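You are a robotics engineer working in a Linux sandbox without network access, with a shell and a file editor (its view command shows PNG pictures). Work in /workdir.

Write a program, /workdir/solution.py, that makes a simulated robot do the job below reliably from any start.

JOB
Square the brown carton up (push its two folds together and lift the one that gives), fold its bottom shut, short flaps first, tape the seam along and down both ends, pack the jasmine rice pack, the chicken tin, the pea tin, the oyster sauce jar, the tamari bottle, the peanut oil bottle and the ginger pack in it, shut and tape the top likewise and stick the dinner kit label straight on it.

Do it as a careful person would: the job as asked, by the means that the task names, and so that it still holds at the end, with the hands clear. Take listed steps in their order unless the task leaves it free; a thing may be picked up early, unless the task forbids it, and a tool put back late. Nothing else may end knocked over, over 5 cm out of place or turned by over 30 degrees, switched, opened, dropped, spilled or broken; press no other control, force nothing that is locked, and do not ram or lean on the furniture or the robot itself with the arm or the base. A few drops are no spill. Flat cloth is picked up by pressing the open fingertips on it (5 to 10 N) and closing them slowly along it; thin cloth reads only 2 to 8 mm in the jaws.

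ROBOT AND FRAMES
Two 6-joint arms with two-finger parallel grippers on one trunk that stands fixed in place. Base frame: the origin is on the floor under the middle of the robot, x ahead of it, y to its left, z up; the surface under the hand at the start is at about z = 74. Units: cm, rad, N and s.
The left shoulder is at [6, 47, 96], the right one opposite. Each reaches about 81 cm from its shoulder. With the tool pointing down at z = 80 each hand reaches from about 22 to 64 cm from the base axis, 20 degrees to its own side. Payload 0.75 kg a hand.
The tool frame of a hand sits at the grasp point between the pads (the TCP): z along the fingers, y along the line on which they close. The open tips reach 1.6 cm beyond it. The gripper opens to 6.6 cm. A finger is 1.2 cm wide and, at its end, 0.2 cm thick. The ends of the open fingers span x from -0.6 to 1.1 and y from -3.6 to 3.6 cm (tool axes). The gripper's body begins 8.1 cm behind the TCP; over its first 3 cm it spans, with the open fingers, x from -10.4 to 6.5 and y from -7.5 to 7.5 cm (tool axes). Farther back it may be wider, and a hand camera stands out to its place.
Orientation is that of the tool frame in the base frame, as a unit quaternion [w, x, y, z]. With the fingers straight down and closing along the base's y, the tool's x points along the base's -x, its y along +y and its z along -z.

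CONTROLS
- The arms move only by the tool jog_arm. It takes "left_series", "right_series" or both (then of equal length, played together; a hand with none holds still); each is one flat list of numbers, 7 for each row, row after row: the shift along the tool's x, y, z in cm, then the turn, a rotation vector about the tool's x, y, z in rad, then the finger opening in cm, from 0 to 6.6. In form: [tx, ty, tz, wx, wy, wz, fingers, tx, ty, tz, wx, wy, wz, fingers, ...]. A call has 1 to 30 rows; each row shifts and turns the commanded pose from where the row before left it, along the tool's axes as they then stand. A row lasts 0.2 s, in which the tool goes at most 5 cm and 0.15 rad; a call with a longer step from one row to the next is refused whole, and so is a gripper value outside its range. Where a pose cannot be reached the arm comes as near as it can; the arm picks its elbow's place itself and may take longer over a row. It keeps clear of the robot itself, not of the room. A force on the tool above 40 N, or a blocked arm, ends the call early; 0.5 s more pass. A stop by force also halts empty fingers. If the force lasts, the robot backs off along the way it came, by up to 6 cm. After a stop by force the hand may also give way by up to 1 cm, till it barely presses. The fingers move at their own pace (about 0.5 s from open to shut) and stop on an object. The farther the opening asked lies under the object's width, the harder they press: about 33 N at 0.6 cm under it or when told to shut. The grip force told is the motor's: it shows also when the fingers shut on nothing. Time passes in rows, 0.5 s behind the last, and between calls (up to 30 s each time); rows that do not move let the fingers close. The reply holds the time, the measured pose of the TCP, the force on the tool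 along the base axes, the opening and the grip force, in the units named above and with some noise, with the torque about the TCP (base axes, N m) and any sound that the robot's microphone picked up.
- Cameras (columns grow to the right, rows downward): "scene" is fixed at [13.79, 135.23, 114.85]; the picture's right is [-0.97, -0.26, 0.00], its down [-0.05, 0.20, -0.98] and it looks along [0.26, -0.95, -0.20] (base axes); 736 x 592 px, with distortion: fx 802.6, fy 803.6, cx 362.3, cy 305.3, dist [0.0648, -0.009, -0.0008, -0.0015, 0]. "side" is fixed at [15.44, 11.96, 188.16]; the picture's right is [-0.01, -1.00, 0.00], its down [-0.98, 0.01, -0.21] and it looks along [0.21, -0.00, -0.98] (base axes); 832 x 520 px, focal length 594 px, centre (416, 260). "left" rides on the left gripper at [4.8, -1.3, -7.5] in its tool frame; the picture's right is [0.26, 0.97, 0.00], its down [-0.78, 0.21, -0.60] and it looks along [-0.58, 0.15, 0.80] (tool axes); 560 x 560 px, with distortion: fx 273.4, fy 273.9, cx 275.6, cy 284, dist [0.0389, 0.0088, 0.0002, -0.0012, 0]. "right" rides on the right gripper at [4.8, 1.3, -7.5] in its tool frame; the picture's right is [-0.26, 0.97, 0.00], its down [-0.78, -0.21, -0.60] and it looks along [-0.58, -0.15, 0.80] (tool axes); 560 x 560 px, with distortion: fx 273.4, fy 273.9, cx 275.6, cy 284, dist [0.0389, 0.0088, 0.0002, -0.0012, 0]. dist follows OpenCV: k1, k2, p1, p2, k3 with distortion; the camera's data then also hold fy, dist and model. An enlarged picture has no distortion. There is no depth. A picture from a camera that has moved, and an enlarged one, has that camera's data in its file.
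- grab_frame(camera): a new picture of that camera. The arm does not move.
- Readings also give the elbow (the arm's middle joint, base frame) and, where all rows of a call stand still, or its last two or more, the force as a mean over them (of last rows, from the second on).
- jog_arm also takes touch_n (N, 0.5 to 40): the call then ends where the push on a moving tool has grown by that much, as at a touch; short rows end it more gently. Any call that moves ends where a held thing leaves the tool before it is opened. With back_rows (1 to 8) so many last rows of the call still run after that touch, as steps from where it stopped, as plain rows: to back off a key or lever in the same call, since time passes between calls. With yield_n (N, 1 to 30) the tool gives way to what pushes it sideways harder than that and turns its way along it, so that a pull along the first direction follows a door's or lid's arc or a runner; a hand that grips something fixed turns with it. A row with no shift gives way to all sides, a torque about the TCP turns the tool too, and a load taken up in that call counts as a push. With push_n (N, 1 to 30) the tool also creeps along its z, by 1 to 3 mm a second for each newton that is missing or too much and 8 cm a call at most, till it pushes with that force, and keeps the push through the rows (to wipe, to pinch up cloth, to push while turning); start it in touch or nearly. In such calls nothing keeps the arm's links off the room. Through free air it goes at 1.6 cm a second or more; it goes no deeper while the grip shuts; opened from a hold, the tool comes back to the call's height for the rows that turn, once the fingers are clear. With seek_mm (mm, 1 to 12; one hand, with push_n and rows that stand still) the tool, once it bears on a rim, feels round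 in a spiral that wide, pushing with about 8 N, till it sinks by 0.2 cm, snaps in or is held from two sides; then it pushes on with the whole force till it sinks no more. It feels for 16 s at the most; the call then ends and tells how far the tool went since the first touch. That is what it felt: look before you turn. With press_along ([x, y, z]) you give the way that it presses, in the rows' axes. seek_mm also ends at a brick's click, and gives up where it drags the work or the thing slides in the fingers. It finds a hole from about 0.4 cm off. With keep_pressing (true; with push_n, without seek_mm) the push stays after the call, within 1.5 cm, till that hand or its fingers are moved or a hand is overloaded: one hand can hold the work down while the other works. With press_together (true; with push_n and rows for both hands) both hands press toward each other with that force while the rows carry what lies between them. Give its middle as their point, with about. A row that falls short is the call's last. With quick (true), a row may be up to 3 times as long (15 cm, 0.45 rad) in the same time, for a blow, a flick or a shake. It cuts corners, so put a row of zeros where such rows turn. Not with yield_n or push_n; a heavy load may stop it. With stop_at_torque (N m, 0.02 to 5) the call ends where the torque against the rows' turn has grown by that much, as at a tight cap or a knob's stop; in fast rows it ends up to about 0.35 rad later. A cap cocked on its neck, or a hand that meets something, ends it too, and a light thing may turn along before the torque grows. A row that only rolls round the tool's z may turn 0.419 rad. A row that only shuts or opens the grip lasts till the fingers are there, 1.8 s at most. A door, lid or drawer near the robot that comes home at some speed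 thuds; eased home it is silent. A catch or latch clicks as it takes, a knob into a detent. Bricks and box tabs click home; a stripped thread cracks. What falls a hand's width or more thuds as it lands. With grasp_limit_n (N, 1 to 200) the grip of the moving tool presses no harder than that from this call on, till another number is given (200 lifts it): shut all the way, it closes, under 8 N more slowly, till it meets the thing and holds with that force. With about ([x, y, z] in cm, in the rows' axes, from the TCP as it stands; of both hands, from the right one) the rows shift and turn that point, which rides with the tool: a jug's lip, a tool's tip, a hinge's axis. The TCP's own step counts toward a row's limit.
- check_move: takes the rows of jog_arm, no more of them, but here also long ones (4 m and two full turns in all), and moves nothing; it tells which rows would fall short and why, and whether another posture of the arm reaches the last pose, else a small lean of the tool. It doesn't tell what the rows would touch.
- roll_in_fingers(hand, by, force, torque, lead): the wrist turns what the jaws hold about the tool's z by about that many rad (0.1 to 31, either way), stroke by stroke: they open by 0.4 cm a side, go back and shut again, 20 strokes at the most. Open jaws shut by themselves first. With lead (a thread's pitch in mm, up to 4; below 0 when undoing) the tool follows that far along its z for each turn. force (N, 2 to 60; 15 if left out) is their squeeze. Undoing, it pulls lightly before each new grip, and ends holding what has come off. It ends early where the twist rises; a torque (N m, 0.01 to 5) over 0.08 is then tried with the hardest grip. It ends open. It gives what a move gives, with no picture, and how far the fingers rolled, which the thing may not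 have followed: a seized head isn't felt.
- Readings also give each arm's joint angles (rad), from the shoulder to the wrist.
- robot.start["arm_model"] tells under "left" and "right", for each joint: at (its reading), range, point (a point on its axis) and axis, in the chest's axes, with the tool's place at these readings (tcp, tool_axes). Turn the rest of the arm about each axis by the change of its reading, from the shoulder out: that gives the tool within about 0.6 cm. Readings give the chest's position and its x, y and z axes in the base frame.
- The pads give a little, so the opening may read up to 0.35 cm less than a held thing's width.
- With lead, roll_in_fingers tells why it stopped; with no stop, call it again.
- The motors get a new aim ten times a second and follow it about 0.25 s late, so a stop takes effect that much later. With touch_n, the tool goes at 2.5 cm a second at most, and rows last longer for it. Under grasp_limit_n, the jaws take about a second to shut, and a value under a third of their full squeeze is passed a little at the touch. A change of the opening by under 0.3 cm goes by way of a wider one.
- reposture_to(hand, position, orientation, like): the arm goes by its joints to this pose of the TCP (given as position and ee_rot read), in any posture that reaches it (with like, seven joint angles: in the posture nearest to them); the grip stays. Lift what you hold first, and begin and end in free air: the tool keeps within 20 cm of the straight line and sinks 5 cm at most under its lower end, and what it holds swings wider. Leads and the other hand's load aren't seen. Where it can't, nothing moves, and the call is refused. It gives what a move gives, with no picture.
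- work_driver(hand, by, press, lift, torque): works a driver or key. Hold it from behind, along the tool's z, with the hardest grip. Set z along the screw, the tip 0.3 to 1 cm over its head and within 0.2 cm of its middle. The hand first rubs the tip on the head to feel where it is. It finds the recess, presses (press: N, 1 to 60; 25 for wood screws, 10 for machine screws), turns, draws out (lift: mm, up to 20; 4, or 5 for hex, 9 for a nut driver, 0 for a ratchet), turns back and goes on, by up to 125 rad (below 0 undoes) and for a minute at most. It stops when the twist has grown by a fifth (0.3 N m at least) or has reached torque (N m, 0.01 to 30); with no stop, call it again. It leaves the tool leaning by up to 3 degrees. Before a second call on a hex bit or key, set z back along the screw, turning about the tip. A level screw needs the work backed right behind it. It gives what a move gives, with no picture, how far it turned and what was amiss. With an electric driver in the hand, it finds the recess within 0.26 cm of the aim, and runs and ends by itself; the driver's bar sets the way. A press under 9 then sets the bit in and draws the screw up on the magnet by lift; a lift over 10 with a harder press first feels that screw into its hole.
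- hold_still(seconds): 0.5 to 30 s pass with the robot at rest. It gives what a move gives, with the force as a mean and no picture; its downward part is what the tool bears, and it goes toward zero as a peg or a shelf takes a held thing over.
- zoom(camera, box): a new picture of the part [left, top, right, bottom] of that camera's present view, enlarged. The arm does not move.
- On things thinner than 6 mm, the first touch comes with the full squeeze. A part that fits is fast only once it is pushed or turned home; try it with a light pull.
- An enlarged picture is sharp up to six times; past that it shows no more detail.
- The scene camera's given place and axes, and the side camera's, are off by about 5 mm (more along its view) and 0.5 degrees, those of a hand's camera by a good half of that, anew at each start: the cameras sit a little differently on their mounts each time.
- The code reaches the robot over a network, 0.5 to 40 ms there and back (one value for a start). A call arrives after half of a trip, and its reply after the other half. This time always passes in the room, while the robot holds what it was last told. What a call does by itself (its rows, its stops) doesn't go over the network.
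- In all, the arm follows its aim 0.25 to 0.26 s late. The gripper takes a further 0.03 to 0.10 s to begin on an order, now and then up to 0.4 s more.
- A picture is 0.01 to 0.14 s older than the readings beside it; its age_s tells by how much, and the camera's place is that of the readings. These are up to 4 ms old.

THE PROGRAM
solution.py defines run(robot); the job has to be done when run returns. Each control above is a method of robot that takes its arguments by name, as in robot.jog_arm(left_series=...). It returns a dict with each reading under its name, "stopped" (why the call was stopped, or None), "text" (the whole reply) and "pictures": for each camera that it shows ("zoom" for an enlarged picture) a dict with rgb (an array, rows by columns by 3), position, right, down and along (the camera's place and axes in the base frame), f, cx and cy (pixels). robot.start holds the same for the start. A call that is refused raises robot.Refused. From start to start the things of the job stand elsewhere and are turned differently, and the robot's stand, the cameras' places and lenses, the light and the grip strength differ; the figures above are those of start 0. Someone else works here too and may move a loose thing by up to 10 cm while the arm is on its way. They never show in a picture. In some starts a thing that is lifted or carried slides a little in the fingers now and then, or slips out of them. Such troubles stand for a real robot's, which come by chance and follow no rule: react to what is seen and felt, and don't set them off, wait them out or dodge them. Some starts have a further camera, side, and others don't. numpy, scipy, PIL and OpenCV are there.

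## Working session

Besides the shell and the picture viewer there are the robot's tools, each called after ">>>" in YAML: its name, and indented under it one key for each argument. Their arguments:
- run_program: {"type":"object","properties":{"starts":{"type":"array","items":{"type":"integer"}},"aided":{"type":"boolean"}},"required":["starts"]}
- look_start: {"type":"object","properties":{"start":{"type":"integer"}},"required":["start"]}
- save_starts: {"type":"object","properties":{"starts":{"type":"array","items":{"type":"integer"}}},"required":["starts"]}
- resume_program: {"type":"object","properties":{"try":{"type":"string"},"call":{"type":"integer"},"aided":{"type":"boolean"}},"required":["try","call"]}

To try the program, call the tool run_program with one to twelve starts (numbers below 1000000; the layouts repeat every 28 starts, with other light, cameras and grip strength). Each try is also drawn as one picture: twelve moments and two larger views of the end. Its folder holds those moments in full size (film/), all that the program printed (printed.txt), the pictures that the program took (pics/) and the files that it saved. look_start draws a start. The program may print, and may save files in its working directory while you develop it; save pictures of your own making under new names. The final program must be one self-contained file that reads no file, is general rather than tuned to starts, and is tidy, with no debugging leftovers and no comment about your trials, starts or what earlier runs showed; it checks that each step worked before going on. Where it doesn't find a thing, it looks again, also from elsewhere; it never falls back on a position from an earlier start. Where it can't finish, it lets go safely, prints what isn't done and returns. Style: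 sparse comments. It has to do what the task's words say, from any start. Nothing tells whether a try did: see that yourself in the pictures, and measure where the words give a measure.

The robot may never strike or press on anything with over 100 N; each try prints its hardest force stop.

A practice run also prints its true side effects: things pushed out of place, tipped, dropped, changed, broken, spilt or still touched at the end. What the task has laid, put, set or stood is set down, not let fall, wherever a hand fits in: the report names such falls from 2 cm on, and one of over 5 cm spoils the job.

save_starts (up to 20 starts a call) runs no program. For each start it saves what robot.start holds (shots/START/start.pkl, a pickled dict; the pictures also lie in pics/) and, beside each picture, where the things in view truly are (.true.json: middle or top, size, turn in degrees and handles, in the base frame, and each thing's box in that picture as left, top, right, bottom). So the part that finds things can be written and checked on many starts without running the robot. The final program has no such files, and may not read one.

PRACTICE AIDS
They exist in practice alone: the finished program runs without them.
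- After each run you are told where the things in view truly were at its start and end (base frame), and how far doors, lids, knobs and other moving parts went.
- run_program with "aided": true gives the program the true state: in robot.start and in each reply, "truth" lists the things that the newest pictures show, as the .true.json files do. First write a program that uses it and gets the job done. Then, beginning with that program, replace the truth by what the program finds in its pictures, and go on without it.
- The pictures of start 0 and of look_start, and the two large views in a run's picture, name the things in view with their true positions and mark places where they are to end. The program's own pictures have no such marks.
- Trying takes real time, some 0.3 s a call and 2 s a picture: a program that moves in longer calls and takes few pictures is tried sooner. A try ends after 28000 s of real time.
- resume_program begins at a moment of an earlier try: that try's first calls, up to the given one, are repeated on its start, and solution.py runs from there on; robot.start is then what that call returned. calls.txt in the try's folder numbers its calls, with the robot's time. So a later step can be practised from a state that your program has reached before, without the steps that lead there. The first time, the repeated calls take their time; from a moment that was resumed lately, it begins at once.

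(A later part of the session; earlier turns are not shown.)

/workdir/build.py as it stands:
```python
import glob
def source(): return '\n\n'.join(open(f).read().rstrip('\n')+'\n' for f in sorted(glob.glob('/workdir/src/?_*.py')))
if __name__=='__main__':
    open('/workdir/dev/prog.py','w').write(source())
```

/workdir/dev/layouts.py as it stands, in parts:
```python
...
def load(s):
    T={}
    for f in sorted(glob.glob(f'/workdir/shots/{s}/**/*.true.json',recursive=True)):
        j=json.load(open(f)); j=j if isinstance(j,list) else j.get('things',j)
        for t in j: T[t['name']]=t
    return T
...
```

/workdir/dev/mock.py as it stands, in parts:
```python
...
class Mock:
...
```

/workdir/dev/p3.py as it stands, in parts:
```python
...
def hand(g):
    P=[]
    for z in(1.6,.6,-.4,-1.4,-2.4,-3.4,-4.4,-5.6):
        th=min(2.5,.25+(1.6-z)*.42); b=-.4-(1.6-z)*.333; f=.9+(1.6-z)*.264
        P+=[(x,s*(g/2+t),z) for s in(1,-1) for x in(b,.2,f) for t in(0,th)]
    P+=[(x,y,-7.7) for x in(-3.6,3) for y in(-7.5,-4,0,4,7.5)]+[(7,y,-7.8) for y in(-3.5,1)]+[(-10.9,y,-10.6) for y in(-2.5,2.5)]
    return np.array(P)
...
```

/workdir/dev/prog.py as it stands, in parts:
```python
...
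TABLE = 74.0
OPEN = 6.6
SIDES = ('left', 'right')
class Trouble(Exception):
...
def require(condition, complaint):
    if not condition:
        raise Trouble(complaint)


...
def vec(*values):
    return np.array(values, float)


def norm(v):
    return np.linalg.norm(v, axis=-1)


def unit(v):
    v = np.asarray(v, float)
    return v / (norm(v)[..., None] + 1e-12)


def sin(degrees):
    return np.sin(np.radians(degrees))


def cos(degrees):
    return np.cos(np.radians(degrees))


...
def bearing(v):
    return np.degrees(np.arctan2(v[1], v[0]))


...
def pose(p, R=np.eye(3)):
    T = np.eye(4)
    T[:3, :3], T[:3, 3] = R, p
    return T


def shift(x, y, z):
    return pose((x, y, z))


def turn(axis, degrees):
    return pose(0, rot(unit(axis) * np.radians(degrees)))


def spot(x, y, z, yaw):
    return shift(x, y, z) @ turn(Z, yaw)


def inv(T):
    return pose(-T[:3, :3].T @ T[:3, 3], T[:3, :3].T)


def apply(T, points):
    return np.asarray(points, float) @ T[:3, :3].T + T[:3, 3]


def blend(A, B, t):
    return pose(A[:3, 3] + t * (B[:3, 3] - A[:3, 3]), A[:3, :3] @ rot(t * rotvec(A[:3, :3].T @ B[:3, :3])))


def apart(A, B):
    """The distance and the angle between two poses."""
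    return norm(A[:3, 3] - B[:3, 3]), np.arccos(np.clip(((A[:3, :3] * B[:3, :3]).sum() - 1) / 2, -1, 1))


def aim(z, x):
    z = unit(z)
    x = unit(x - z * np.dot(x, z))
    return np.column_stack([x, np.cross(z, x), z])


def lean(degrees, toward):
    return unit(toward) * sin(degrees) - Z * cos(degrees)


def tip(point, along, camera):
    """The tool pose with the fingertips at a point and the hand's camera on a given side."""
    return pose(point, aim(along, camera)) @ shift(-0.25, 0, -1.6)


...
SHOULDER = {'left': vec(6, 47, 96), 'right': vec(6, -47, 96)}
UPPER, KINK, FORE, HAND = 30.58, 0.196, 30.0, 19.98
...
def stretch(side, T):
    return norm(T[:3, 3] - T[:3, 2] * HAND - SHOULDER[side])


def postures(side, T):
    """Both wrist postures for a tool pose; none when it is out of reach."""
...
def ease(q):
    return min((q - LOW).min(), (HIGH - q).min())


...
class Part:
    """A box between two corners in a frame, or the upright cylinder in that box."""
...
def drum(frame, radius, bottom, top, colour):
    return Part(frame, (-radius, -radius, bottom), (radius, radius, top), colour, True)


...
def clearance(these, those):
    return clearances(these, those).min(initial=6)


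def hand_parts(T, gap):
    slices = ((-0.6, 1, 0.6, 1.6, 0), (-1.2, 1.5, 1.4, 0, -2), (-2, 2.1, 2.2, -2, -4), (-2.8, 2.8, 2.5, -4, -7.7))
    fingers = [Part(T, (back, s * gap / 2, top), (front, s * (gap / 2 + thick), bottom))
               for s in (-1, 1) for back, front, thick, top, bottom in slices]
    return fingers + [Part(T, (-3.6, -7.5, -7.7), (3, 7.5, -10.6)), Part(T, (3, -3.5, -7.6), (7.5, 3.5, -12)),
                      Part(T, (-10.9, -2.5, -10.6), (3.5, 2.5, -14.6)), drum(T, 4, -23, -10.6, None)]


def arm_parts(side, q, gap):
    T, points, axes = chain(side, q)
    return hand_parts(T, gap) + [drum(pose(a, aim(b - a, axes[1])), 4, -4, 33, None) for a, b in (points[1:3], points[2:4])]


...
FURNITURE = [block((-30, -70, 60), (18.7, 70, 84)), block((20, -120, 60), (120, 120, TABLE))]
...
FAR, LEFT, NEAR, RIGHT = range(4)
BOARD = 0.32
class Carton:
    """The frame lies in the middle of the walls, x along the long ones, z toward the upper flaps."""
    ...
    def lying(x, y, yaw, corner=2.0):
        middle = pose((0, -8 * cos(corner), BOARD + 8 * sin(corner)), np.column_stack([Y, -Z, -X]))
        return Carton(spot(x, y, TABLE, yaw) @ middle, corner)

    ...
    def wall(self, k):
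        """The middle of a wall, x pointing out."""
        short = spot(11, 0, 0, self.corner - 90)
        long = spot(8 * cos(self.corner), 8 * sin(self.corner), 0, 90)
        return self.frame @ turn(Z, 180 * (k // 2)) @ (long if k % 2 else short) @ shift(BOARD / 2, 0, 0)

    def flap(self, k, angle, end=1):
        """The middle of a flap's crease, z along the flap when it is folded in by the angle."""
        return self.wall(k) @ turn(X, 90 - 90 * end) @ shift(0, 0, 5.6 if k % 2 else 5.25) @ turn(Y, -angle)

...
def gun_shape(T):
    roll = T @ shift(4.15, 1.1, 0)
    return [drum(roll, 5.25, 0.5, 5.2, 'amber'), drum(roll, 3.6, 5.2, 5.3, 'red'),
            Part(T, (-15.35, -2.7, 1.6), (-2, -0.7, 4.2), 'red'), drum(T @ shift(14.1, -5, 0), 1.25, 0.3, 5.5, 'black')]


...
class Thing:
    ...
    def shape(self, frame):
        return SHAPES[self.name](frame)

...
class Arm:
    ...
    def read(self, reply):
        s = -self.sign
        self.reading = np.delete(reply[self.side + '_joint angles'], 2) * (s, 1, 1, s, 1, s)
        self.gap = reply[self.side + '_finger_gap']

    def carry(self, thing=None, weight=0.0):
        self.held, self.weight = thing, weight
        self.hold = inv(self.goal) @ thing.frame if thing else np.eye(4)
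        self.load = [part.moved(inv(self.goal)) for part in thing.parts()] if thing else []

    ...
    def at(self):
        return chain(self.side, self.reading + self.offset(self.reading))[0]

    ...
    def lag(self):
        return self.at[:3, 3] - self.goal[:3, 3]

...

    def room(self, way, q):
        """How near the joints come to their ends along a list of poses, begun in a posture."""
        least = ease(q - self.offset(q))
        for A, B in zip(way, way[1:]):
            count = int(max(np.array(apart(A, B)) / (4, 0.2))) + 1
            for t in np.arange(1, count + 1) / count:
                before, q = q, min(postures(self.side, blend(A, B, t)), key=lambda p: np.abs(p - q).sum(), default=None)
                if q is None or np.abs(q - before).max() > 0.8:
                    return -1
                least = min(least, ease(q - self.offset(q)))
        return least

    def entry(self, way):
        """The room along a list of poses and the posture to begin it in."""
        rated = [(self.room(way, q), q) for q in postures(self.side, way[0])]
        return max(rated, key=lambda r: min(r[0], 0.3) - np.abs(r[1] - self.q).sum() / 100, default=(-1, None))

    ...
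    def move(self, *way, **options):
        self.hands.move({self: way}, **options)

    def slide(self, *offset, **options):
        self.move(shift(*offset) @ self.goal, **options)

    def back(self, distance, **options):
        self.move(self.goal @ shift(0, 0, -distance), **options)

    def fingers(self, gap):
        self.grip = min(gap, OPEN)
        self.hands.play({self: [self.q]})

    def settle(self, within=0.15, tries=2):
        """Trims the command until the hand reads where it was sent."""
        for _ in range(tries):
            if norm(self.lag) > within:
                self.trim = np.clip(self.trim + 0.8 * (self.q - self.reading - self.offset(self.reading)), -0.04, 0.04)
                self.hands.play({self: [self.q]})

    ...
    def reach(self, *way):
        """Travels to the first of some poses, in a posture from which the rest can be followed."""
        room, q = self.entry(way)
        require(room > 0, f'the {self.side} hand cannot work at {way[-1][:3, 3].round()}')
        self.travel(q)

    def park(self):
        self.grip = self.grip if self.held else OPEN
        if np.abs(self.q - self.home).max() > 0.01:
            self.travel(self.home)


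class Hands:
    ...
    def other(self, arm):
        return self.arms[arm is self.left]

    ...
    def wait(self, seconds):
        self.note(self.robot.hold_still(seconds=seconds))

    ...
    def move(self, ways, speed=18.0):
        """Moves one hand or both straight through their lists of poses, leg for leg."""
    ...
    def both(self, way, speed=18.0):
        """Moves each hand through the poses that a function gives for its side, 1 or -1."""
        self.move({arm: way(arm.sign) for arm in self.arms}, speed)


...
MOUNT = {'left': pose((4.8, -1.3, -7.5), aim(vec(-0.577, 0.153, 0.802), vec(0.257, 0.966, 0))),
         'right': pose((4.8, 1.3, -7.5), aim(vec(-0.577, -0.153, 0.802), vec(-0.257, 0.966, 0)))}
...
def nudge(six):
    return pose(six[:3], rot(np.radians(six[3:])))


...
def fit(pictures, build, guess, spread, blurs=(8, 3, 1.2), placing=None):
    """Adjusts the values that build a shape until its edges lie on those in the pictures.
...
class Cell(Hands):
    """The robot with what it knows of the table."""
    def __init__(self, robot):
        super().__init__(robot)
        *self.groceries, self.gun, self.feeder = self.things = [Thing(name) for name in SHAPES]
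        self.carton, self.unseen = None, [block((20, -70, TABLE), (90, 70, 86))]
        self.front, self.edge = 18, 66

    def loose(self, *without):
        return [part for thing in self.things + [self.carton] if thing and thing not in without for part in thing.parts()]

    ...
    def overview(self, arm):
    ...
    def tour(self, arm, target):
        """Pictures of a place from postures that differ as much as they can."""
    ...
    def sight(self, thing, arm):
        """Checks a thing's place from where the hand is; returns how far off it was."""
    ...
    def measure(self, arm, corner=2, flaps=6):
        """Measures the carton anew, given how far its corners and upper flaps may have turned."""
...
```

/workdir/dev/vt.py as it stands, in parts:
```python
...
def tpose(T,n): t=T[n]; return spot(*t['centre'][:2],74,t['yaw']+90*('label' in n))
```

```bash
cd /workdir; cat runs/016_start26/log.txt | cut -c1-220 | head -8; sed -n 1,6p runs/029_start26/log.txt | cut -c1-250; head -3 runs/046_start26/log.txt | cut -c1-300; cat runs/055_start26/log.txt | cut -c1-200
cat > src/f_groceries.py <<'EOF'
# ---- Groceries ----

SLOTS = ((-7, -2.1, 0), (6.3, 3.1, 0), (7, -3.4, 0), (1.6, -0.6, 0), (-7.3, 3.8, 0), (-0.9, -5, 0), (-1.3, 4.6, 90))


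def slot(cell, thing, carton):
    x, y, yaw = SLOTS[cell.groceries.index(thing)]
    return carton.frame @ spot(x, y, -5.1, yaw)


def holds(arm, thing, frame, obstacles, slack=2, rise=5):
    """For each tilt and width of grip, the room that it leaves round a thing and the best tool pose."""
    best = {}
    for tilt, azimuth in itertools.product(range(0, 41, 8), range(0, 360, 15 if thing.round else 90)):
        T = frame @ turn(Z, azimuth) @ tip((0.8 * sin(tilt), 0, thing.height - 1.9), lean(tilt, X), -X)
        width = thing.head[1 - azimuth // 90 % 2]
        spare = 59.7 - max(stretch(arm.side, shift(0, 0, z) @ T) for z in (0, rise))
        if spare > 0:
            q = postures(arm.side, T)[0]
            gap = clearance(hand_parts(T, min(OPEN, width + slack)), obstacles) + 0.5
            room = min(2, spare, gap, 10 * ease(q), 10 * q[4] - 2, 1.5 * (OPEN - width)) - tilt / 200 - abs(q[5]) / 20
            if room > best.get((tilt, width), [-1])[0]:
                best[tilt, width] = room, T
    return best


def common(here, there):
    """The room, the width and the two tool poses of the best grip that suits two places."""
    options = [(min(here[key][0], there[key][0]), key[1], here[key][1], there[key][1]) for key in here if key in there]
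    return max(options, key=lambda option: option[0], default=(-1, None, None, None))


def pick(cell, arm, thing, there):
    """Takes a grocery up in a grip that suits its destination; returns the tool pose for that."""
    for _ in range(5):
        room, width, T, end = common(holds(arm, thing, thing.frame, cell.loose(thing)), there)
        require(room > -0.3, f'the {thing.name} cannot be grasped')
        grasp, hover = inv(thing.frame) @ T, shift(0, 0, 2) @ T @ shift(0, 0, -7)
        arm.grip = OPEN
        arm.reach(arm.within_reach(hover), shift(0, 0, 3) @ T, T)
        if cell.sight(thing, arm) < 1.5:
            arm.move(shift(0, 0, 3) @ thing.frame @ grasp)
            if cell.sight(thing, arm) < 1:
                arm.grip = min(OPEN, width + 2)
                arm.move(shift(0, 0, 2.6) @ thing.frame @ grasp)
                arm.settle()
                arm.move(thing.frame @ grasp, speed=6)
                arm.clasp(width, thing.name)
                arm.carry(thing, 1.2)
                arm.slide(0, 0, 5, speed=10)
                return end
    raise Trouble(f'the {thing.name} does not stay in its place')


def place(arm, T, rise):
    arm.reach(shift(0, 0, rise) @ T, T)
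    arm.slide(0, 0, -2, speed=8)
    arm.settle(0.25)
    arm.move(T, speed=7)
    arm.carry()
    arm.fingers(arm.gap + 0.9)
    arm.slide(0, 0, rise, speed=10)


def slot_holds(cell, thing, carton):
    earlier = cell.groceries[:cell.groceries.index(thing)]
    inside = [part for other in earlier for part in other.shape(slot(cell, other, carton))]
    return holds(cell.left, thing, slot(cell, thing, carton), carton.parts() + inside, 0.9, 13)


def free_spots(cell, thing, avoid):
    """Places on the table for a grocery, the roomiest first."""
    others, rated = cell.loose(thing, cell.carton), []
    for x, y in itertools.product(np.arange(cell.front + 4.5, 61.5, 2), np.arange(min(cell.edge - 4, 54), -15, -2)):
        body = [drum(shift(x, y, TABLE), 3, 0, 9, None)]
        gap = min(clearance(body, others), 2 * clearance(body, avoid) + 1)
        if gap > 1:
            rated.append((min(gap, 4) - norm(vec(x, y) - (36, 50)) / 30, x, y))
    return [shift(x, y, TABLE) for _, x, y in sorted(rated, reverse=True)]


def set_aside(cell, arm, thing, avoid, onward):
    """Stands a grocery on a free spot from which the left hand can take it on; False if there is none."""
    obstacles = cell.loose(thing)
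    here = holds(arm, thing, thing.frame, obstacles)
    spots = free_spots(cell, thing, avoid)
    for need in (0.8, 0):
        for frame in spots * (common(here, here)[0] > need):
            outward = [bearing(frame[:3, 3] - SHOULDER[side]) for side in ('left', arm.side)]
            for yaw in [0] if thing.round else [outward[0], np.mean(outward), outward[1]]:
                there = holds(arm, thing, frame @ turn(Z, yaw), obstacles)
                later = there if arm is cell.left else holds(cell.left, thing, frame @ turn(Z, yaw), obstacles)
                if min(common(here, there)[0], common(later, onward or later)[0]) > need:
                    cell.other(arm).park()
                    place(arm, pick(cell, arm, thing, there), 5)
                    return True
    return False


def make_handy(cell, thing, carton, avoid):
    """Moves a grocery that is in the way or cannot be packed from where it stands; False while that is still so."""
    onward = slot_holds(cell, thing, carton)
    need = min(0.5, common(onward, onward)[0] - 0.2)
    if clearance(thing.parts(), avoid) > 0 and common(holds(cell.left, thing, thing.frame, cell.loose(thing)), onward)[0] > need:
        return True
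    return set_aside(cell, cell.left, thing, avoid, onward)


def hand_over(cell, thing):
    return set_aside(cell, cell.right, thing, cell.carton.parts(), None)


def pack(cell, thing):
    cell.right.park()
    cell.measure(cell.left, 1, 8)
    if not make_handy(cell, thing, cell.carton, cell.carton.parts()):
        hand_over(cell, thing)
        raise Trouble(f'the {thing.name} stands out of reach')
    place(cell.left, pick(cell, cell.left, thing, slot_holds(cell, thing, cell.carton)), 13)
EOF
cat > src/g_carton.py <<'EOF'
# ---- The carton ----

INVERTED, UPRIGHT = TABLE + 13.6, TABLE + 5.8
SPREAD = -69


def on_flap(carton, k, angle, point, along, camera):
    """The tool pose with the tips at a point of a flap; the directions are the carton's."""
    R = carton.frame[:3, :3]
    return tip(apply(carton.flap(k, angle), point), R @ along, R @ camera)


def on_bed(bed, s, height):
    point = apply(bed, (np.clip(40 - bed[0, 3], -4, 2), 14.5 * s - 7.5, height))
    outward = (point - SHOULDER[SIDES[s < 0]]) * (1, 1, 0)
    return tip(point, lean(np.clip(2 * norm(outward) - 102, 10, 40), outward), -outward)


def on_fold(bed, s, angle, press, height=None):
    """Closed tips pressing into the left or right fold of a lying carton that is open by an angle."""
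    tilt = np.interp(angle, (35, 50, 65, 90), (20, 22, 26, 35)) if s > 0 else 20
    y, z = (11, 1.1 * sin(tilt)) if s > 0 else (-11 - 16 * cos(angle), 0.2 + 16 * sin(angle))
    return bed @ pose((0, y - s * press, z if height is None else height), aim(lean(tilt, -s * Y), -s * Y)) @ shift(-0.8, 0, -1.6)


def pinch(carton, k):
    return carton.flap(k, carton.upper[k]) @ tip((0, -2, 6.05), lean(45, Y), Y if k == FAR else -Y)


def sheared(cell, corner):
    """The inverted carton on the spot where its corners are bent."""
    far = spot(48, np.clip(0.4 * cell.bed[1, 3] - 5, -7, 0.5) + (90 - corner) / 9, INVERTED + 0.5, 0)
    return Carton(far @ inv(Carton(np.eye(4), corner).wall(FAR)), corner)


def clamp(frame, s, camera, slope, gap):
    """Open tips against a long wall, toward the upper flaps' side by a slope."""
    return frame @ tip((0, s * (8.35 + gap + 0.55 * abs(sin(slope))), -3), vec(0, -s * cos(slope), -sin(slope)), camera * Z)


def choose_sites(cell):
    tools = cell.gun.parts() + cell.feeder.parts()

    def first_free(frames, parts):
        return max(frames, key=lambda frame: min(2, clearance(parts(frame), tools)))

    cell.bed = first_free([spot(45.5, y, TABLE, 0) for y in range(-8, 19)], lambda bed: Carton.lying(*bed[:2, 3], 0).parts()
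                          + hand_parts(on_fold(bed, -1, 0, -3), 0))
    tools += hand_parts(cell.gun.frame @ GUN_GRASP, 4.5)
    x = max(39, cell.front + 9.5)
    cell.bottom_site = first_free([spot(x + 0.5, y - 0.5, INVERTED, -25) for y in range(-6, 0)], lambda frame: Carton(frame).parts())
    cell.top_site = spot(x, -1, UPRIGHT, -25)


def workroom(cell):
    """What the carton and the left hand will sweep."""
    beds = [blend(cell.carton.bed, cell.bed, t) for t in np.linspace(0, 1, 5)]
    frames = [blend(sheared(cell, 90).frame, cell.bottom_site, t) for t in (0.5, 1)]
    parts = [Part(bed, (-15, -28.5, 0), (15, 12.5, 9)) for bed in beds] + [Part(T, (-13, -10, -14), (13, 10, 0)) for T in frames]
    parts += [Part(cell.top_site, (-x, -y, -6), (x, y, 6)) for x, y in ((21, 10), (13, 18))]
    parts += [part for corner in range(40, 141, 20) for part in sheared(cell, corner).parts()]
    hands = [on_bed(bed, 1, 0) for bed in beds] + [on_fold(cell.bed, 1, angle, press) for angle in (0, 90) for press in (-4, 2)]
    hands += [clamp(cell.top_site @ turn(Y, 180), 1, camera, -42, gap) for camera in (-1, 1) for gap in (-1, 4)]
    return parts + [part for T in hands for part in hand_parts(T, 0)]


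def make_room(cell):
    choose_sites(cell)
    avoid = [Part(part.frame, -part.half - 1, part.half + 1) for part in workroom(cell)]
    carton, waiting = Carton(cell.top_site, 90, [SPREAD] * 4, 90), cell.groceries
    for _ in range(6):
        left = [thing for thing in waiting if not make_handy(cell, thing, carton, avoid)]
        if len(left) == len(waiting) and not any(hand_over(cell, thing) for thing in left):
            break
        waiting = left
    require(all(clearance(thing.parts(), avoid) > -1.5 for thing in waiting), 'there is no room for the carton')


def slide_to_bed(cell):
    for _ in range(4):
        cell.measure(cell.right, 0.5)
        start = cell.carton.bed
        if np.dot(apart(start, cell.bed), (1, 20)) < 2:
            return
        for arm in cell.arms:
            arm.grip = 0
            arm.reach(on_bed(start, arm.sign, 4), on_bed(cell.bed, arm.sign, 0))
        cell.both(lambda s: [on_bed(start, s, -0.4)], 6)
        cell.both(lambda s: [on_bed(blend(start, cell.bed, t), s, -0.4) for t in np.linspace(0, 1, 6)], 7)
        cell.both(lambda s: [on_bed(cell.bed, s, 6)])
        cell.left.park()
    raise Trouble('the flat carton does not slide')


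def open_up(cell):
    """Pushes the two folds together and lifts the one that gives."""
    def arc(*angles):
        return lambda s: [on_fold(beds[s], s, a, np.interp(a, (12, 20, 35, 90), (2.5, 1.5, 1, 0.3))) for a in angles]

    bed = cell.carton.bed
    for arm in cell.arms:
        arm.grip = 0
        arm.reach(on_fold(bed, arm.sign, 2, -2, 5), on_fold(bed, arm.sign, 2, 0), on_fold(bed, arm.sign, 90, 0))
    cell.both(lambda s: [on_fold(bed, s, 2, -1.5, -0.3)], 5)
    beds = {arm.sign: shift(0, 0, arm.lag[2] - 0.68) @ bed for arm in cell.arms}
    cell.both(lambda s: [on_fold(beds[s], s, 2, -0.8)], 3)
    cell.right.settle(0.1)
    cell.both(arc(2, 5, 8, 12), 2)
    cell.both(arc(20, 35, 50), 4)
    gave = (cell.left.lag - cell.right.lag) @ bed[:3, 1] < 3.3
    if gave:
        cell.both(arc(65, 80, 90), 4)
        cell.right.move(*[on_fold(bed, -1, 90, press, height) for press, height in ((-3, 16), (-11, 18), (-19, 22))])
        cell.carton.corner = 34
        vars(cell.carton).update(vars(Carton.lying(*bed[:2, 3], bearing(bed[:3, 0]), 34)))
    else:
        cell.both(arc(35, 20, 12, 2), 5)
        cell.right.move(on_fold(bed, -1, 2, -2), on_fold(bed, -1, 2, -2, 8), speed=6)
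    cell.left.move(on_fold(bed, 1, 90 * gave, -2.7), speed=4)
    cell.left.slide(0, 0, 12)
    cell.left.park()
    cell.measure(cell.right, 8)
    require(cell.carton.corner > 20, 'the carton did not open')


def stand_up(cell):
    """Takes the carton by a short bottom flap and stands it on its top flaps."""
    carton, arm = cell.carton, cell.right
    T, end = pinch(carton, FAR), sheared(cell, 46)
    way = [shift(0, 0, 5) @ T @ shift(0, 0, -6), T @ shift(0, 0, -6), T]
    arm.grip = 4.5
    arm.reach(*way, shift(0, 0, 14) @ T)
    arm.move(*way, speed=8)
    arm.clasp(BOARD, 'flap')
    arm.carry(carton)
    arm.slide(0, 0, 14)
    arm.reach(shift(0, 0, 5) @ pinch(end, FAR), pinch(end, FAR), pinch(Carton(cell.bottom_site), FAR))
    arm.move(pinch(end, FAR), speed=6)
    arm.carry()
    vars(carton).update(vars(end))
    cell.measure(cell.left, 8)


def square(cell):
    """Bends the corners past square, so that they stay square, and carries the carton to where it is closed."""
    def bring(*cartons, speed=12):
        cell.both(lambda s: [pinch(carton, 1 + s) for carton in cartons], speed)

    arm, T = cell.left, pinch(cell.carton, NEAR)
    arm.grip = 4.5
    arm.reach(T @ shift(0, 0, -7), T, *[pinch(sheared(cell, a), NEAR) for a in (90, 150)], pinch(Carton(cell.bottom_site), NEAR))
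    arm.move(T, speed=8)
    arm.clasp(BOARD, 'flap')
    bring(*[sheared(cell, a) for a in np.linspace(cell.carton.corner, 152, 14)])
    cell.wait(2)
    bring(*[sheared(cell, a) for a in np.linspace(152, 90, 9)])
    bring(*[Carton(blend(sheared(cell, 90).frame, shift(0, 0, 0.5) @ cell.bottom_site, t)) for t in np.linspace(0, 1, 6)], speed=8)
    vars(cell.carton).update(vars(Carton(cell.bottom_site)))
    bring(cell.carton, speed=4)
    arm.fingers(4.5)
    arm.back(7)
    cell.measure(arm, 5)
    require(abs(cell.carton.corner - 90) < 5, 'the carton is not square')


def fold_short_flap(cell, arm, toward):
    """Bends a short flap far into the carton, so that it stays level."""
    def pushing(*steps):
        return [crease @ tip((-inward, 3, z), lean(tilt, toward), -Y) for inward, z, tilt in steps]

    crease = cell.carton.flap(1 + arm.sign, 0)
    way = pushing((-2, 10, 40), (-2, 6.5, 35), (1, 6.5, 35), (4, 4, 30), (4.5, 0, 25), (3.5, -3.3, 20), (2.2, -3.8, 20))
    arm.grip = 0
    arm.reach(*way)
    arm.move(*way, speed=7)
    cell.wait(10)
    arm.move(*pushing((4, -2, 20), (5, 4, 30), (6, 10, 40)), speed=10)
    cell.carton.upper[1 + arm.sign] = 88


def hold_seam(cell):
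    """The left hand leaves its long flap and comes down on both; then the right hand is free."""
    top, arm = cell.carton.top, cell.left
    way = [top @ tip((-6, y, z), lean(40, X - Y), Y - X) for y, z in ((4, 9.5), (2.5, 7.5), (1.5, 3.5), (0, -0.5))]
    arm.move(shift(0, 0, 3) @ arm.goal, shift(1, 5, 10) @ arm.goal)
    cell.carton.upper[:] = 90, 50, 90, 90
    arm.grip = OPEN
    arm.reach(*way)
    arm.move(*way, speed=8)
    cell.carton.upper[:] = 90
    cell.right.move(shift(0, 0, 3) @ cell.right.goal, shift(-2, -10, 8) @ cell.right.goal)


def shut_bottom(cell):
    def folding(s, angle, off=0.5, x=2):
        return on_flap(carton, 2 - s, angle, (off, -s * x, 6 - angle / 90), lean(40, -s * Y), -s * Y)

    carton, left, right = cell.carton, cell.left, cell.right
    fold_short_flap(cell, left, Y)
    T = on_flap(carton, LEFT, carton.upper[LEFT], (0, 5, 6.4), lean(20, X), X)
    left.grip = 4.5
    left.reach(T @ shift(0, 0, -4), T)
    left.move(T, speed=8)
    left.clasp(BOARD, 'flap')
    right.fingers(4)
    right.back(6)
    fold_short_flap(cell, right, Y + 0.8 * X)
    left.fingers(4)
    left.back(4)
    left.park()
    cell.measure(right, 2, 10)
    require(min(carton.upper[::2]) > 60, 'a short flap stands up again')
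    for arm in cell.arms:
        arm.grip = OPEN
        arm.reach(shift(0, 0, 4) @ folding(arm.sign, 0, 3), folding(arm.sign, 0), folding(arm.sign, 91))
    cell.both(lambda s: [folding(s, 0, 2.5)])
    cell.both(lambda s: [folding(s, angle) for angle in range(0, 92, 13)], 6)
    right.move(folding(-1, 91, x=5), speed=6)
    hold_seam(cell)


def turn_over(cell):
    def way(s, camera, direction):
        begin = [shift(0, 0, z) @ clamp(start, s, camera, slope, gap) for z, slope, gap in ((6, 42, 4), (0, 42, 2), (0, 42, -1), (9, 35, -1))]
        end = [shift(0, 0, z) @ clamp(cell.top_site @ turn(Y, 180), s, camera, -slope, gap)
               for z, slope, gap in ((11, 35, -1), (0, 42, -1), (0, 42, 2.5), (8, 42, 5))]
        return begin + [clamp(spot(41, -1, 97, -5) @ turn(Y, direction * a), s, camera, 0, -1) for a in range(0, 181, 20)] + end

    def best(arm, direction):
        return max(((arm.entry(w)[0], w) for w in (way(arm.sign, camera, direction) for camera in (1, -1))), key=lambda r: r[0])

    start = cell.carton.frame
    plan = max(({arm: best(arm, direction) for arm in cell.arms} for direction in (1, -1)), key=lambda p: min(r[0] for r in p.values()))
    for arm in cell.arms:
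        arm.grip = OPEN
        arm.reach(*plan[arm][1])
    for first, last, speed in ((1, 2, 18), (2, 3, 4), (3, 4, 8), (4, 15, 18), (15, 16, 6), (16, 17, 5), (17, 18, 18)):
        cell.move({arm: plan[arm][1][first:last] for arm in cell.arms}, speed)
    vars(cell.carton).update(vars(Carton(cell.top_site, 180 - cell.carton.corner, lower=90)))
    cell.right.park()
    cell.measure(cell.left)


def spread_flaps(cell):
    """Bends the top flaps outward, out of the hand's way."""
    def long(s, angle, off):
        return on_flap(carton, 2 - s, angle, (off, 0, 6), lean(20 + angle / 20, 0.6 * X - s * Y), -X)

    def short(s, angle, off):
        return on_flap(carton, 1 + s, angle, (off, 0, 6), lean(20, 0.3 * X - s * Y), -X)

    carton = cell.carton
    for arm in cell.arms:
        arm.grip = 0
        arm.reach(shift(0, 0, 5) @ long(arm.sign, 0, -2), long(arm.sign, -120, 0), short(arm.sign, -120, 0))
    for inside in (long, short):
        cell.both(lambda s: [inside(s, 0, -2)] + [inside(s, -a, -0.6) for a in range(0, 121, 15)], 8)
        cell.wait(8)
        cell.both(lambda s: [inside(s, -a, -1.5) for a in (90, 60, 30, 0)], 10)
    carton.upper[:] = SPREAD


def shut_top(cell):
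    def short(s, angle, off, r, side=0):
        toward = -s * Y + s * X * np.interp(angle, (0, 50, 75), (0.45, 0.3, 0))
        return on_flap(carton, 1 + s, angle, (off, side, r), lean(35, toward), toward)

    def wedge(x, z):
        return carton.top @ tip((x, 4, z), lean(35, -Y), -Y)

    def fold_long(arm):
        way = [on_flap(carton, 2 - arm.sign, angle, (off, 3, r), lean(tilt, -arm.sign * Y), -arm.sign * Y) for angle, off, r, tilt in (
            (-70, 2, 10, 55), (-70, 1.8, 7.5, 55), (-50, 1.3, 6.7, 55), (-25, 0.8, 6, 50), (0, 0.5, 6, 45), (25, 0.5, 6, 40),
            (50, 0.5, 6, 40), (75, 0.3, 5.5, 40), (90, -0.4, 5, 40))]
        arm.grip = 0
        arm.reach(shift(0, 0, 6) @ way[0], *way)
        arm.move(*way, speed=8)
        carton.upper[2 - arm.sign] = 90

    carton, left, right = cell.carton, cell.left, cell.right
    cell.measure(left, 1, 8)
    lift = ((-70, 1.8, 9.5), (-70, 1.6, 7.8), (-50, 1.5, 7.3), (-25, 1.1, 6.7), (0, 0.7, 6.3), (25, 0.6, 6), (50, 0.5, 6), (75, 0.3, 6), (92, 0.2, 6))
    for arm in cell.arms:
        arm.grip = 0
        arm.reach(shift(0, 0, 5) @ short(arm.sign, *lift[0]), *[short(arm.sign, *step) for step in lift])
    cell.both(lambda s: [short(s, *step) for step in lift], 8)
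    # The open left hand then keeps both short flaps down, a finger on each.
    left.move(wedge(-8, 8))
    left.fingers(OPEN)
    cell.move({left: [wedge(*xz) for xz in ((-7.5, 6.5), (-4, 5.5), (-1.5, 2.5), (-0.8, 1.2), (0, 0.3), (0, -1.6))],
               right: [short(-1, 100, 0.2, 5.5, -4)]}, 6)
    right.move(short(-1, 90, 6, 6, -6), short(-1, 90, 9, 6, -16))
    carton.upper[::2] = 95
    fold_long(right)
    left.move(wedge(0, 7))
    fold_long(left)
    hold_seam(cell)
EOF
cat > src/h_tape.py <<'EOF'
# ---- Tape and label ----

GUN_GRASP = pose((-4.5, -1.7, 3.2), aim(-Z, X))
ROLLER = shift(14.1, -5, 2.9)


def approach(cell, arm, thing, hover, *way):
    """Brings a hand to a pose by a thing, once it has seen from there that the thing is where it was."""
    for _ in range(4):
        arm.grip = OPEN
        arm.reach(*[thing.frame @ T for T in (hover, *way)])
        if cell.sight(thing, arm) < 2:
            return
    raise Trouble(f'the {thing.name} does not stay in its place')


def gauge_gun(cell):
    """Measures how the gun hangs in the fingers."""
    def hold(v):
        return shift(0, 0, 0.7) @ nudge(v) @ shift(0, 0, -0.7) @ arm.hold

    arm = cell.right
    picture = cell.picture(arm)
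    values, support, _ = fit([picture], lambda v: gun_shape(arm.at @ hold(v)), [0] * 6, (0.3, 0.1, 0.3, 1.5, 6, 3), (14, 7, 3, 1.5))
    require(support > 0.3, 'the tape gun hangs badly')
    arm.hold = hold(values)


def take_gun(cell):
    arm, gun = cell.right, cell.gun
    approach(cell, arm, gun, shift(3, 0, 20) @ GUN_GRASP, GUN_GRASP)
    cell.gun_rest = gun.frame if cell.gun_rest is None or apart(cell.gun_rest, gun.frame)[0] > 4 else cell.gun_rest
    arm.grip = 4.5
    arm.move(gun.frame @ GUN_GRASP, speed=12)
    arm.settle()
    arm.clasp(2.2, gun.name)
    arm.move(gun.frame @ shift(4, 0, 22) @ GUN_GRASP, speed=8)
    # Its weight turns the gun in the fingers until the handle meets the hand.
    gun.frame = arm.goal @ shift(0, 0, 0.7) @ turn(Y, -38) @ shift(0, 0, -0.7) @ inv(GUN_GRASP)
    arm.carry(gun, 3.5)


def return_gun(cell):
    arm = cell.right
    way = [cell.gun_rest @ shift(x, 0, z) @ GUN_GRASP for x, z in ((4, 20), (4, 11), (0, 0))]
    arm.reach(*way)
    arm.move(way[1], speed=8)
    arm.carry()
    cell.gun.frame = cell.gun_rest
    arm.move(way[2], speed=8)
    arm.fingers(4.5)
    arm.move(way[0])


def tape(cell):
    """Rolls the tape up the far wall, along the seam and down the near wall, while the left hand steadies the carton."""
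    def roller(x, z, angle):
        return top @ pose((x, 0, z), np.column_stack([-Z, X, -Y])) @ turn(Z, angle) @ inv(right.hold @ ROLLER)

    def roll(*steps, speed=4):
        right.move(*[roller(*step) for step in steps], speed=speed)

    left, right, top = cell.left, cell.right, cell.carton.top
    take_gun(cell)
    right.reach(roller(15, -3, 0), roller(10.7, 1.7, 0), roller(-13.5, 1, 10), roller(-11.6, -5.5, 65))
    gauge_gun(cell)
    roll((14, -4, -5))
    right.settle(0.3)
    roll((9.3, -4, -7))
    roll((9.3, -1, -5), (11, 0.8, 0), (10.7, 1.7, 0))
    roll((10.3, 0.6, 0), (0, 0.6, 0))
    left.move(shift(0, 0, 3) @ left.goal, shift(0, 14, 5) @ left.goal)
    roll((-5, 0.6, 5))
    steady = top @ tip((3, 5.5, -0.9), lean(45, 0.5 * X - Y), Y - 0.5 * X)
    left.reach(shift(2, 5, 3) @ steady, steady)
    left.move(shift(0, 0, 3) @ steady, steady, speed=7)
    roll((-10.8, 0.6, 5), (-13.5, 1, 10))
    roll((-14.5, 0, 62), (-14, -1.7, 62))
    roll((-11.6, -1.7, 65))
    roll((-11.6, -5.5, 65))
    roll((-14, -6, 55), (-16, -6, 30), (-17, -6, 15), (-18, 3, 15), speed=6)
    right.slide(2, -18, 6)
    return_gun(cell)
    left.move(shift(0, 0, 3) @ left.goal, shift(0, 10, 6) @ left.goal)
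    right.park()
    cell.measure(left, 2, 1)


def label(cell):
    def at_label(x, z):
        return shift(-5.7, 0, 7.5) @ tip((x, 0, z), lean(50, X), Y)

    def laying(*steps):
        return [middle @ tip((x, 0, z), lean(55, X), Y) for x, z in steps]

    def pressing(x, z):
        return middle @ tip((x, 0, z), lean(40, 0.5 * X - Y), -X)

    left, right, feeder = cell.left, cell.right, cell.feeder
    middle = cell.carton.top @ shift(0, -4, 0.1)
    left.park()
    approach(cell, right, feeder, at_label(-1, 10), at_label(-2.2, -0.3), at_label(2.3, -0.7), at_label(-6, 14))
    right.grip = 3.6
    right.move(feeder.frame @ at_label(-3, 3), feeder.frame @ at_label(-2.2, -0.3))
    right.settle()
    right.move(feeder.frame @ at_label(2.3, -0.7), speed=4)
    right.move(feeder.frame @ at_label(2.1, 1), speed=3)
    right.fingers(0)
    right.move(feeder.frame @ at_label(0, 5), feeder.frame @ at_label(-6, 14), speed=5)
    right.move(shift(0, 0, 5) @ right.goal, *laying((-5, 14), (-2, 8.5)))
    right.move(*laying((-1.7, 6.5), (-3.2, 4), (-3.8, 1.5)), speed=4)
    left.grip = 0
    left.reach(shift(0, 4, 0) @ pressing(3, 7), pressing(3, -0.8))
    left.move(pressing(3, 3), pressing(3, -0.8), speed=6)
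    right.move(*laying((-3.9, 0.6)), speed=3)
    right.grip = 1.2
    right.move(*laying((-3.6, 1)), speed=2)
    right.move(*laying((-8, 1), (-11, 5)), speed=3)
    right.park()
    left.move(pressing(3, 2), speed=6)
    for x in (0, -2.5, -5, 5):
        left.move(pressing(x, 2), pressing(x, -0.8), speed=6)
        left.move(pressing(x, 2), speed=6)
    left.park()
EOF
cat > src/i_run.py <<'EOF'
# ---- The job ----

def steps(cell):
    yield 'find everything', survey
    yield 'make room', make_room
    yield 'lay the carton ready', slide_to_bed
    yield 'open the carton', open_up
    yield 'stand it up', stand_up
    yield 'square it', square
    yield 'fold the bottom', shut_bottom
    yield 'tape the bottom', tape
    yield 'turn the carton over', turn_over
    yield 'spread the top flaps', spread_flaps
    for thing in cell.groceries:
        yield f'pack the {thing.name}', lambda cell, thing=thing: pack(cell, thing)
    yield 'fold the top', shut_top
    yield 'tape the top', tape
    yield 'stick the label on', label


def run(robot):
    cell = Cell(robot)
    for name, step in steps(cell):
        step(cell)
EOF
python3 - <<'EOF'
p='/workdir/src/c_motion.py'; s=open(p).read()
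s=s.replace('''    def settle(self''','''    def clasp(self, width, name):
        self.fingers(0)
        require(max(0.1, width - 0.7) < self.gap < width + 0.6, f'the fingers missed the {name}')

    def settle(self''')
s=s.replace('''    def room(self''','''    def within_reach(self, T):
        outward = unit((apply(T, -HAND * Z) - SHOULDER[self.side]) * (1, 1, 0))
        return pose(-1.2 * max(0, stretch(self.side, T) - 59) * outward) @ T

    def room(self''')
open(p,'w').write(s)
p='/workdir/src/e_cell.py'; s=open(p).read()
s=s.replace("""        self.front, self.edge = 18, 66
""","""        self.front, self.edge = 18, 66
        self.bed = self.bottom_site = self.top_site = self.gun_rest = None
""")
open(p,'w').write(s)
EOF
cat > dev/dry2.py <<'EOF'
"""kinematic dry run of the whole job with perception stubbed: python3 dev/dry2.py [-v] starts"""
from vt import *
import prog,layouts,traceback
from mock import Mock
V='-v' in sys.argv
def fake_survey(c):
    T=layouts.load(c.robot.k); t=T['brown carton']; c.carton=Carton.lying(*t['centre'][:2],t['yaw']+90)
    for a in c.arms: a.park(); c.overview(a); c.tour(a,apply(c.carton.bed,(0,-8,0)))
    for th in c.groceries: th.frame=tpose(T,th.name) if th.name in T else spot(60,30,74,0)
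    c.feeder.frame=tpose(T,'dinner kit label'); x,y=c.feeder.frame[:2,3]; c.gun.frame=spot(x-22,y-3,74,0); c.unseen=[]
    c.edge=max(y+84,max(th.frame[1,3] for th in c.groceries)+4); c.front=min(31.5,max(21.5,x-43))
    f=f'/workdir/data/lay{c.robot.k}.pkl'
    if os.path.exists(f):
        d=pickle.load(open(f,'rb')); c.edge,c.front=d['edge'],d['front']
        for th in c.things: th.frame=d[th.name]
prog.survey=fake_survey
class P:
    def __init__(s,a): s.place=a.at@MOUNT[a.side]
def pic(c,a,*k): c.wait(.5); c.robot.pics+=1; return P(a)
Cell.picture=pic
Cell.sight=lambda c,t,a:(pic(c,a),0)[1]
prog.fit=lambda P,b,g,*a:(vec(*g),1,100)
Arm.clasp=lambda a,w,n:a.fingers(w)
exec(open('/workdir/dev/stubs.py').read())
for k in map(int,[a for a in sys.argv[1:] if a[0]!='-']):
    m=Mock(k); m.k=k; c=Cell(m); o=f'{k}:'; t0=time.time(); W={}
    def watch():
        L,R=(arm_parts(s,m.q[s],m.g[s]) for s in SIDES); loose=[p for t in c.things if all(t is not a.held and (t.frame is None or norm(t.frame[:2,3]-m.T[a.side][:2,3])>(5 if t in c.groceries else 12)) for a in c.arms) for p in t.parts()]
        for n,g in(('hh',clearance(L,R)),('plat',clearance(L+R,FURNITURE[:1])),('thing',clearance(L+R,loose))): W[n]=min(W.get(n,9),g)
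    if V: m.watch=watch
    for n,f in steps(c):
        t=m.t; W.clear()
        try: f(c)
        except Trouble as e: o+=f' FAIL {n}: {e} '+str([(x.name,x.lineno) for x in traceback.extract_tb(e.__traceback__)[1:-1]]); break
        o+=f' {m.t-t:.0f}'+''.join(f'[{n} {a} {b:.1f}]' for a,b in W.items() if b<(0 if a=='thing' else .7))
    print(o,f'| {m.t:.0f}s {m.n} calls {m.pics} pics cpu {time.time()-t0:.0f}',flush=True)
EOF
touch dev/stubs.py; cd dev; python3 dry2.py -v 26
```

```text
4 touch t 7.5 btf=0 bw=178 gun[46.1, -33.6, 76.9] y10 t0 lbf=0 ltf=0 lw=2 ton[44.8, 8.0, 74.2] y-90 t0 | l e[ 0.2  0.6 -0. ] F[-7.  9.  4.] g0.0 | r e[ 0.2 -0.5 -0.2] F[ -8. -10.   5.] g0.0
5 sq t 9.3 btf=0 bw=178 gun[46.1, -33.6, 76.9] y10 t0 lbf=0 ltf=0 lw=2 ton[45.2, 8.0, 74.2] y-92 t0 | l e[ 0.9  2.5 -0. ] F[-14.  28.  16.] g0.0 | r e[ 1.1 -2.4 -0.3] F[-12. -27.  11.] g0.0
6 5 t 10.4 btf=0 bw=178 gun[46.1, -33.6, 76.9] y10 t0 lbf=0 ltf=0 lw=2 ton[45.3, 8.0, 74.2] y-92 t0 | l e[ 1.   2.5 -0.1] F[-10.  27.  14.] g0.0 | r e[ 0.8 -2.5 -1. ] F[  4. -18.  -6.] g0.0
7 8 t 11.5 btf=0 bw=176.4 gun[46.1, -33.6, 76.9] y10 t0 lbf=0 ltf=0 lw=3.6 ton[45.3, 8.0, 74.2] y-92 t0 | l e[ 1.1  2.5 -0. ] F[-10.  26.  14.] g0.0 | r e[ 0.7 -2.7 -1.4] F[  2. -19.  -6.] g0.0
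8 12 t 12.6 btf=0 bw=172.4 gun[46.1, -33.6, 76.9] y10 t0 lbf=0 ltf=0 lw=7.6 ton[45.3, 7.9, 74.2] y-92 t0 | l e[ 1.1  2.5 -0. ] F[-9. 24. 13.] g0.0 | r e[ 0.6 -2.7 -1.4] F[ -3. -20.  -6.] g0.0
## mark sq call 9
29  S=35.0 ton[44.5, 7.8, 74.4] y-91 t1 | l e[ 0.  0. -0.] F[ 3 -1 -4] g4.52 | r e[-0.1  0.1 -0.1] F[-2 -8  4] g0.23
## mark grip call 30
[ 1.3  0.5  1.6  1.5 -0.6 -0. ] [0.5 0.6 1.  0.7 1.2 1.9]
32  S=49.3 lb=-5 ton[42.1, -2.4, 92.0] y-140 t88 | l e[0.1 0.  0.1] F[ 3 -1 -2] g4.52 | r e[ 0.1 -0.1 -0.9] F[-12  -6  -6] g0.23
33  S=47.0 fb=-1 lb=4 ton[43.2, -2.7, 88.6] y-137 t95 | l e[0.  0.  0.1] F[ 3 -1 -2] g4.52 | r e[-0.1  0.   0.2] F[4 2 8] g0.23
## mark stood call 35
1 [(np.float64(0.32483007983104883), array([-0.5,  0.8,  1.1, -0.9,  1.3,  1.7]), -1), (np.float64(0.3874230337082816), array([ 0.5,  0.1,  2.3,  1.3,  0.5, -1.8]), -1)]
-1 [(np.float64(0.32483007983104883), array([-0.5,  0.8,  1.1,  2.3, -1.3, -1.5]), -1), (np.float64(0.41971139638506916), array([0.5, 0.1, 2.3, 1.4, 0.5, 1.3]), 1)]
187  S=87.6 bb=90 bt=-1 fb=90 ft=1 lt=-1 ton[42.4, 6.8, 79.7] y-25 t90 | l e[-0.4  0.3 -0.5] F[-2  0 -4] g6.6 | r e[-0.1 -0.2 -0.6] F[ 0  1 -3] g6.58
378 in ([66.7, -31.0, 81.5], array([ 37.3, -17.3,  -4. ]), -90.0, 0, [81.4, 81.6]) 3.59 [ 0.2 -0.1  0.3] [-0.2 -0.1 -0.2]
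380 lift ([66.7, -31.0, 81.8], array([ 37.3, -17.3,  -3.7]), -90.0, 0, [81.5, 82.1]) 3.59 [ 0.2 -0.3 -0.2] [-0.2 -0.1 -0.3]
382 shut ([67.0, -30.9, 82.7], array([ 37.5, -17.1,  -2.8]), -90.0, 0, [81.5, 84.0]) 0.0 [ 0.2 -0.2 -0.2] [-0.2 -0.1 -0.3]
384 off ([57.1, -30.8, 92.2], array([ 28.4, -20.8,   6.7]), -90.0, 51, [87.9, 96.5]) 0.0 [-0.  -0.1 -0.4] [-0.3 -0.  -0.3]
387 over ([38.1, -4.3, 91.3], array([ 0.6, -3.6,  5.8]), -112.0, 47, [87.3, 95.3]) 0.0 [-0.1 -0.2 -0.2] [-0.3 -0.  -0.3]
## mark over call 389
390 down ([37.6, -3.9, 86.8], array([ 0. , -3.5,  1.3]), -112.0, 5, [85.5, 88.1]) 0.0 [-0.1 -0.1 -0.4] [-0.3 -0.  -0.3]
393 press ([37.6, -3.9, 86.7], array([ 0. , -3.5,  1.2]), -112.0, 2, [85.5, 87.9]) 0.0 [-0.1 -0.2 -0.7] [ 0.  -0.4  1. ]
396 open ([37.4, -3.8, 86.3], array([-0.2, -3.4,  0.8]), -112.0, 2, [85.5, 87.1]) 1.18 [-0.2 -0.1 -0.4] [ 0.  -0.4  0.9]
398 out ([37.3, -3.8, 85.6], array([-0.3, -3.5,  0.1]), -112.0, 2, [85.5, 85.7]) 1.17 [-0.2 -0.3 -0.9] [ 0.  -0.4  0.9]
401 free ([37.3, -3.8, 85.5], array([-0.3, -3.5,  0. ]), -112.0, 0, [85.5, 85.5]) 1.17 [-0.  -0.3 -0.9] [-0.1 -0.2 -0.7]
## mark laid call 403
404 0 ([37.3, -3.8, 85.5], array([-0.3, -3.5,  0. ]), -112.0, 0, [85.5, 85.5]) 1.17 [ 0.  -0.3 -0.9] [-0.1  0.1 -0.7]
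405 -2.5 ([37.3, -3.8, 85.5], array([-0.3, -3.5,  0. ]), -112.0, 0, [85.5, 85.5]) 1.17 [ 0.  -0.3 -0.9] [-0.   0.1 -0.5]
406 -5 ([37.3, -3.8, 85.5], array([-0.3, -3.5,  0. ]), -112.0, 0, [85.5, 85.6]) 1.17 [ 0.  -0.4 -0.9] [-0.2 -0.2 -0.6]
407 5 ([37.3, -3.8, 85.5], array([-0.3, -3.5,  0. ]), -112.0, 0, [85.5, 85.5]) 1.17 [ 0.  -0.4 -0.8] [-0.   0.1 -0.7]
408 end ([37.3, -3.8, 85.5], array([-0.3, -3.5,  0. ]), -112.0, 0, [85.5, 85.5]) 1.17 [ 0.  -0.4 -0.8] [-0.1 -0.  -0. ]
## mark done call 411Traceback (most recent call last):
  File "/workdir/dev/dry2.py", line 33, in <module>
    try: f(c)
         ~^^^
  File "/workdir/dev/prog.py", line 1213, in make_room
    left = [thing for thing in waiting if not make_handy(cell, thing, carton, avoid)]
                                              ~~~~~~~~~~^^^^^^^^^^^^^^^^^^^^^^^^^^^^
  File "/workdir/dev/prog.py", line 1126, in make_handy
    return set_aside(cell, cell.left, thing, avoid, onward)
  File "/workdir/dev/prog.py", line 1108, in set_aside
    for frame in spots * (common(here, here)[0] > need):
                 ~~~~~~^~~~~~~~~~~~~~~~~~~~~~~~~~~~~~~~
TypeError: can't multiply sequence by non-int of type 'numpy.bool'
```

```bash
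cd /workdir; sed -i 's/for frame in spots \* (common(here, here)\[0\] > need):/for frame in spots if common(here, here)[0] > need else []:/' src/f_groceries.py; cd dev; timeout 500 python3 dry2.py -v 26 0 1
```

```text
Traceback (most recent call last):
  File "/workdir/dev/dry2.py", line 33, in <module>
    try: f(c)
         ~^^^
  File "/workdir/dev/prog.py", line 1213, in make_room
    left = [thing for thing in waiting if not make_handy(cell, thing, carton, avoid)]
                                              ~~~~~~~~~~^^^^^^^^^^^^^^^^^^^^^^^^^^^^
  File "/workdir/dev/prog.py", line 1126, in make_handy
    return set_aside(cell, cell.left, thing, avoid, onward)
  File "/workdir/dev/prog.py", line 1111, in set_aside
    there = holds(arm, thing, frame @ turn(Z, yaw), obstacles)
  File "/workdir/dev/prog.py", line 1039, in holds
    q = postures(arm.side, T)[0]
        ~~~~~~~~~~~~~~~~~~~~~^^^
IndexError: list index out of range
```

```bash
cd /workdir; python3 - <<'EOF'
p='/workdir/src/f_groceries.py'; s=open(p).read()
s=s.replace("""        if spare > 0:
            q = postures(arm.side, T)[0]
""","""        for q in postures(arm.side, T)[:1] if spare > 0 else []:
""")
open(p,'w').write(s)
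EOF
cd dev; timeout 500 python3 dry2.py -v 26 0 1
```

```text
26: 85 FAIL make room: there is no room for the carton [('make_room', 1216)] | 120s 81 calls 26 pics cpu 11
0: 100 48 FAIL lay the carton ready: the flat carton does not slide [] | 201s 131 calls 32 pics cpu 12
1: 100 FAIL make room: there is no room for the carton [('make_room', 1216)] | 251s 206 calls 42 pics cpu 19
```

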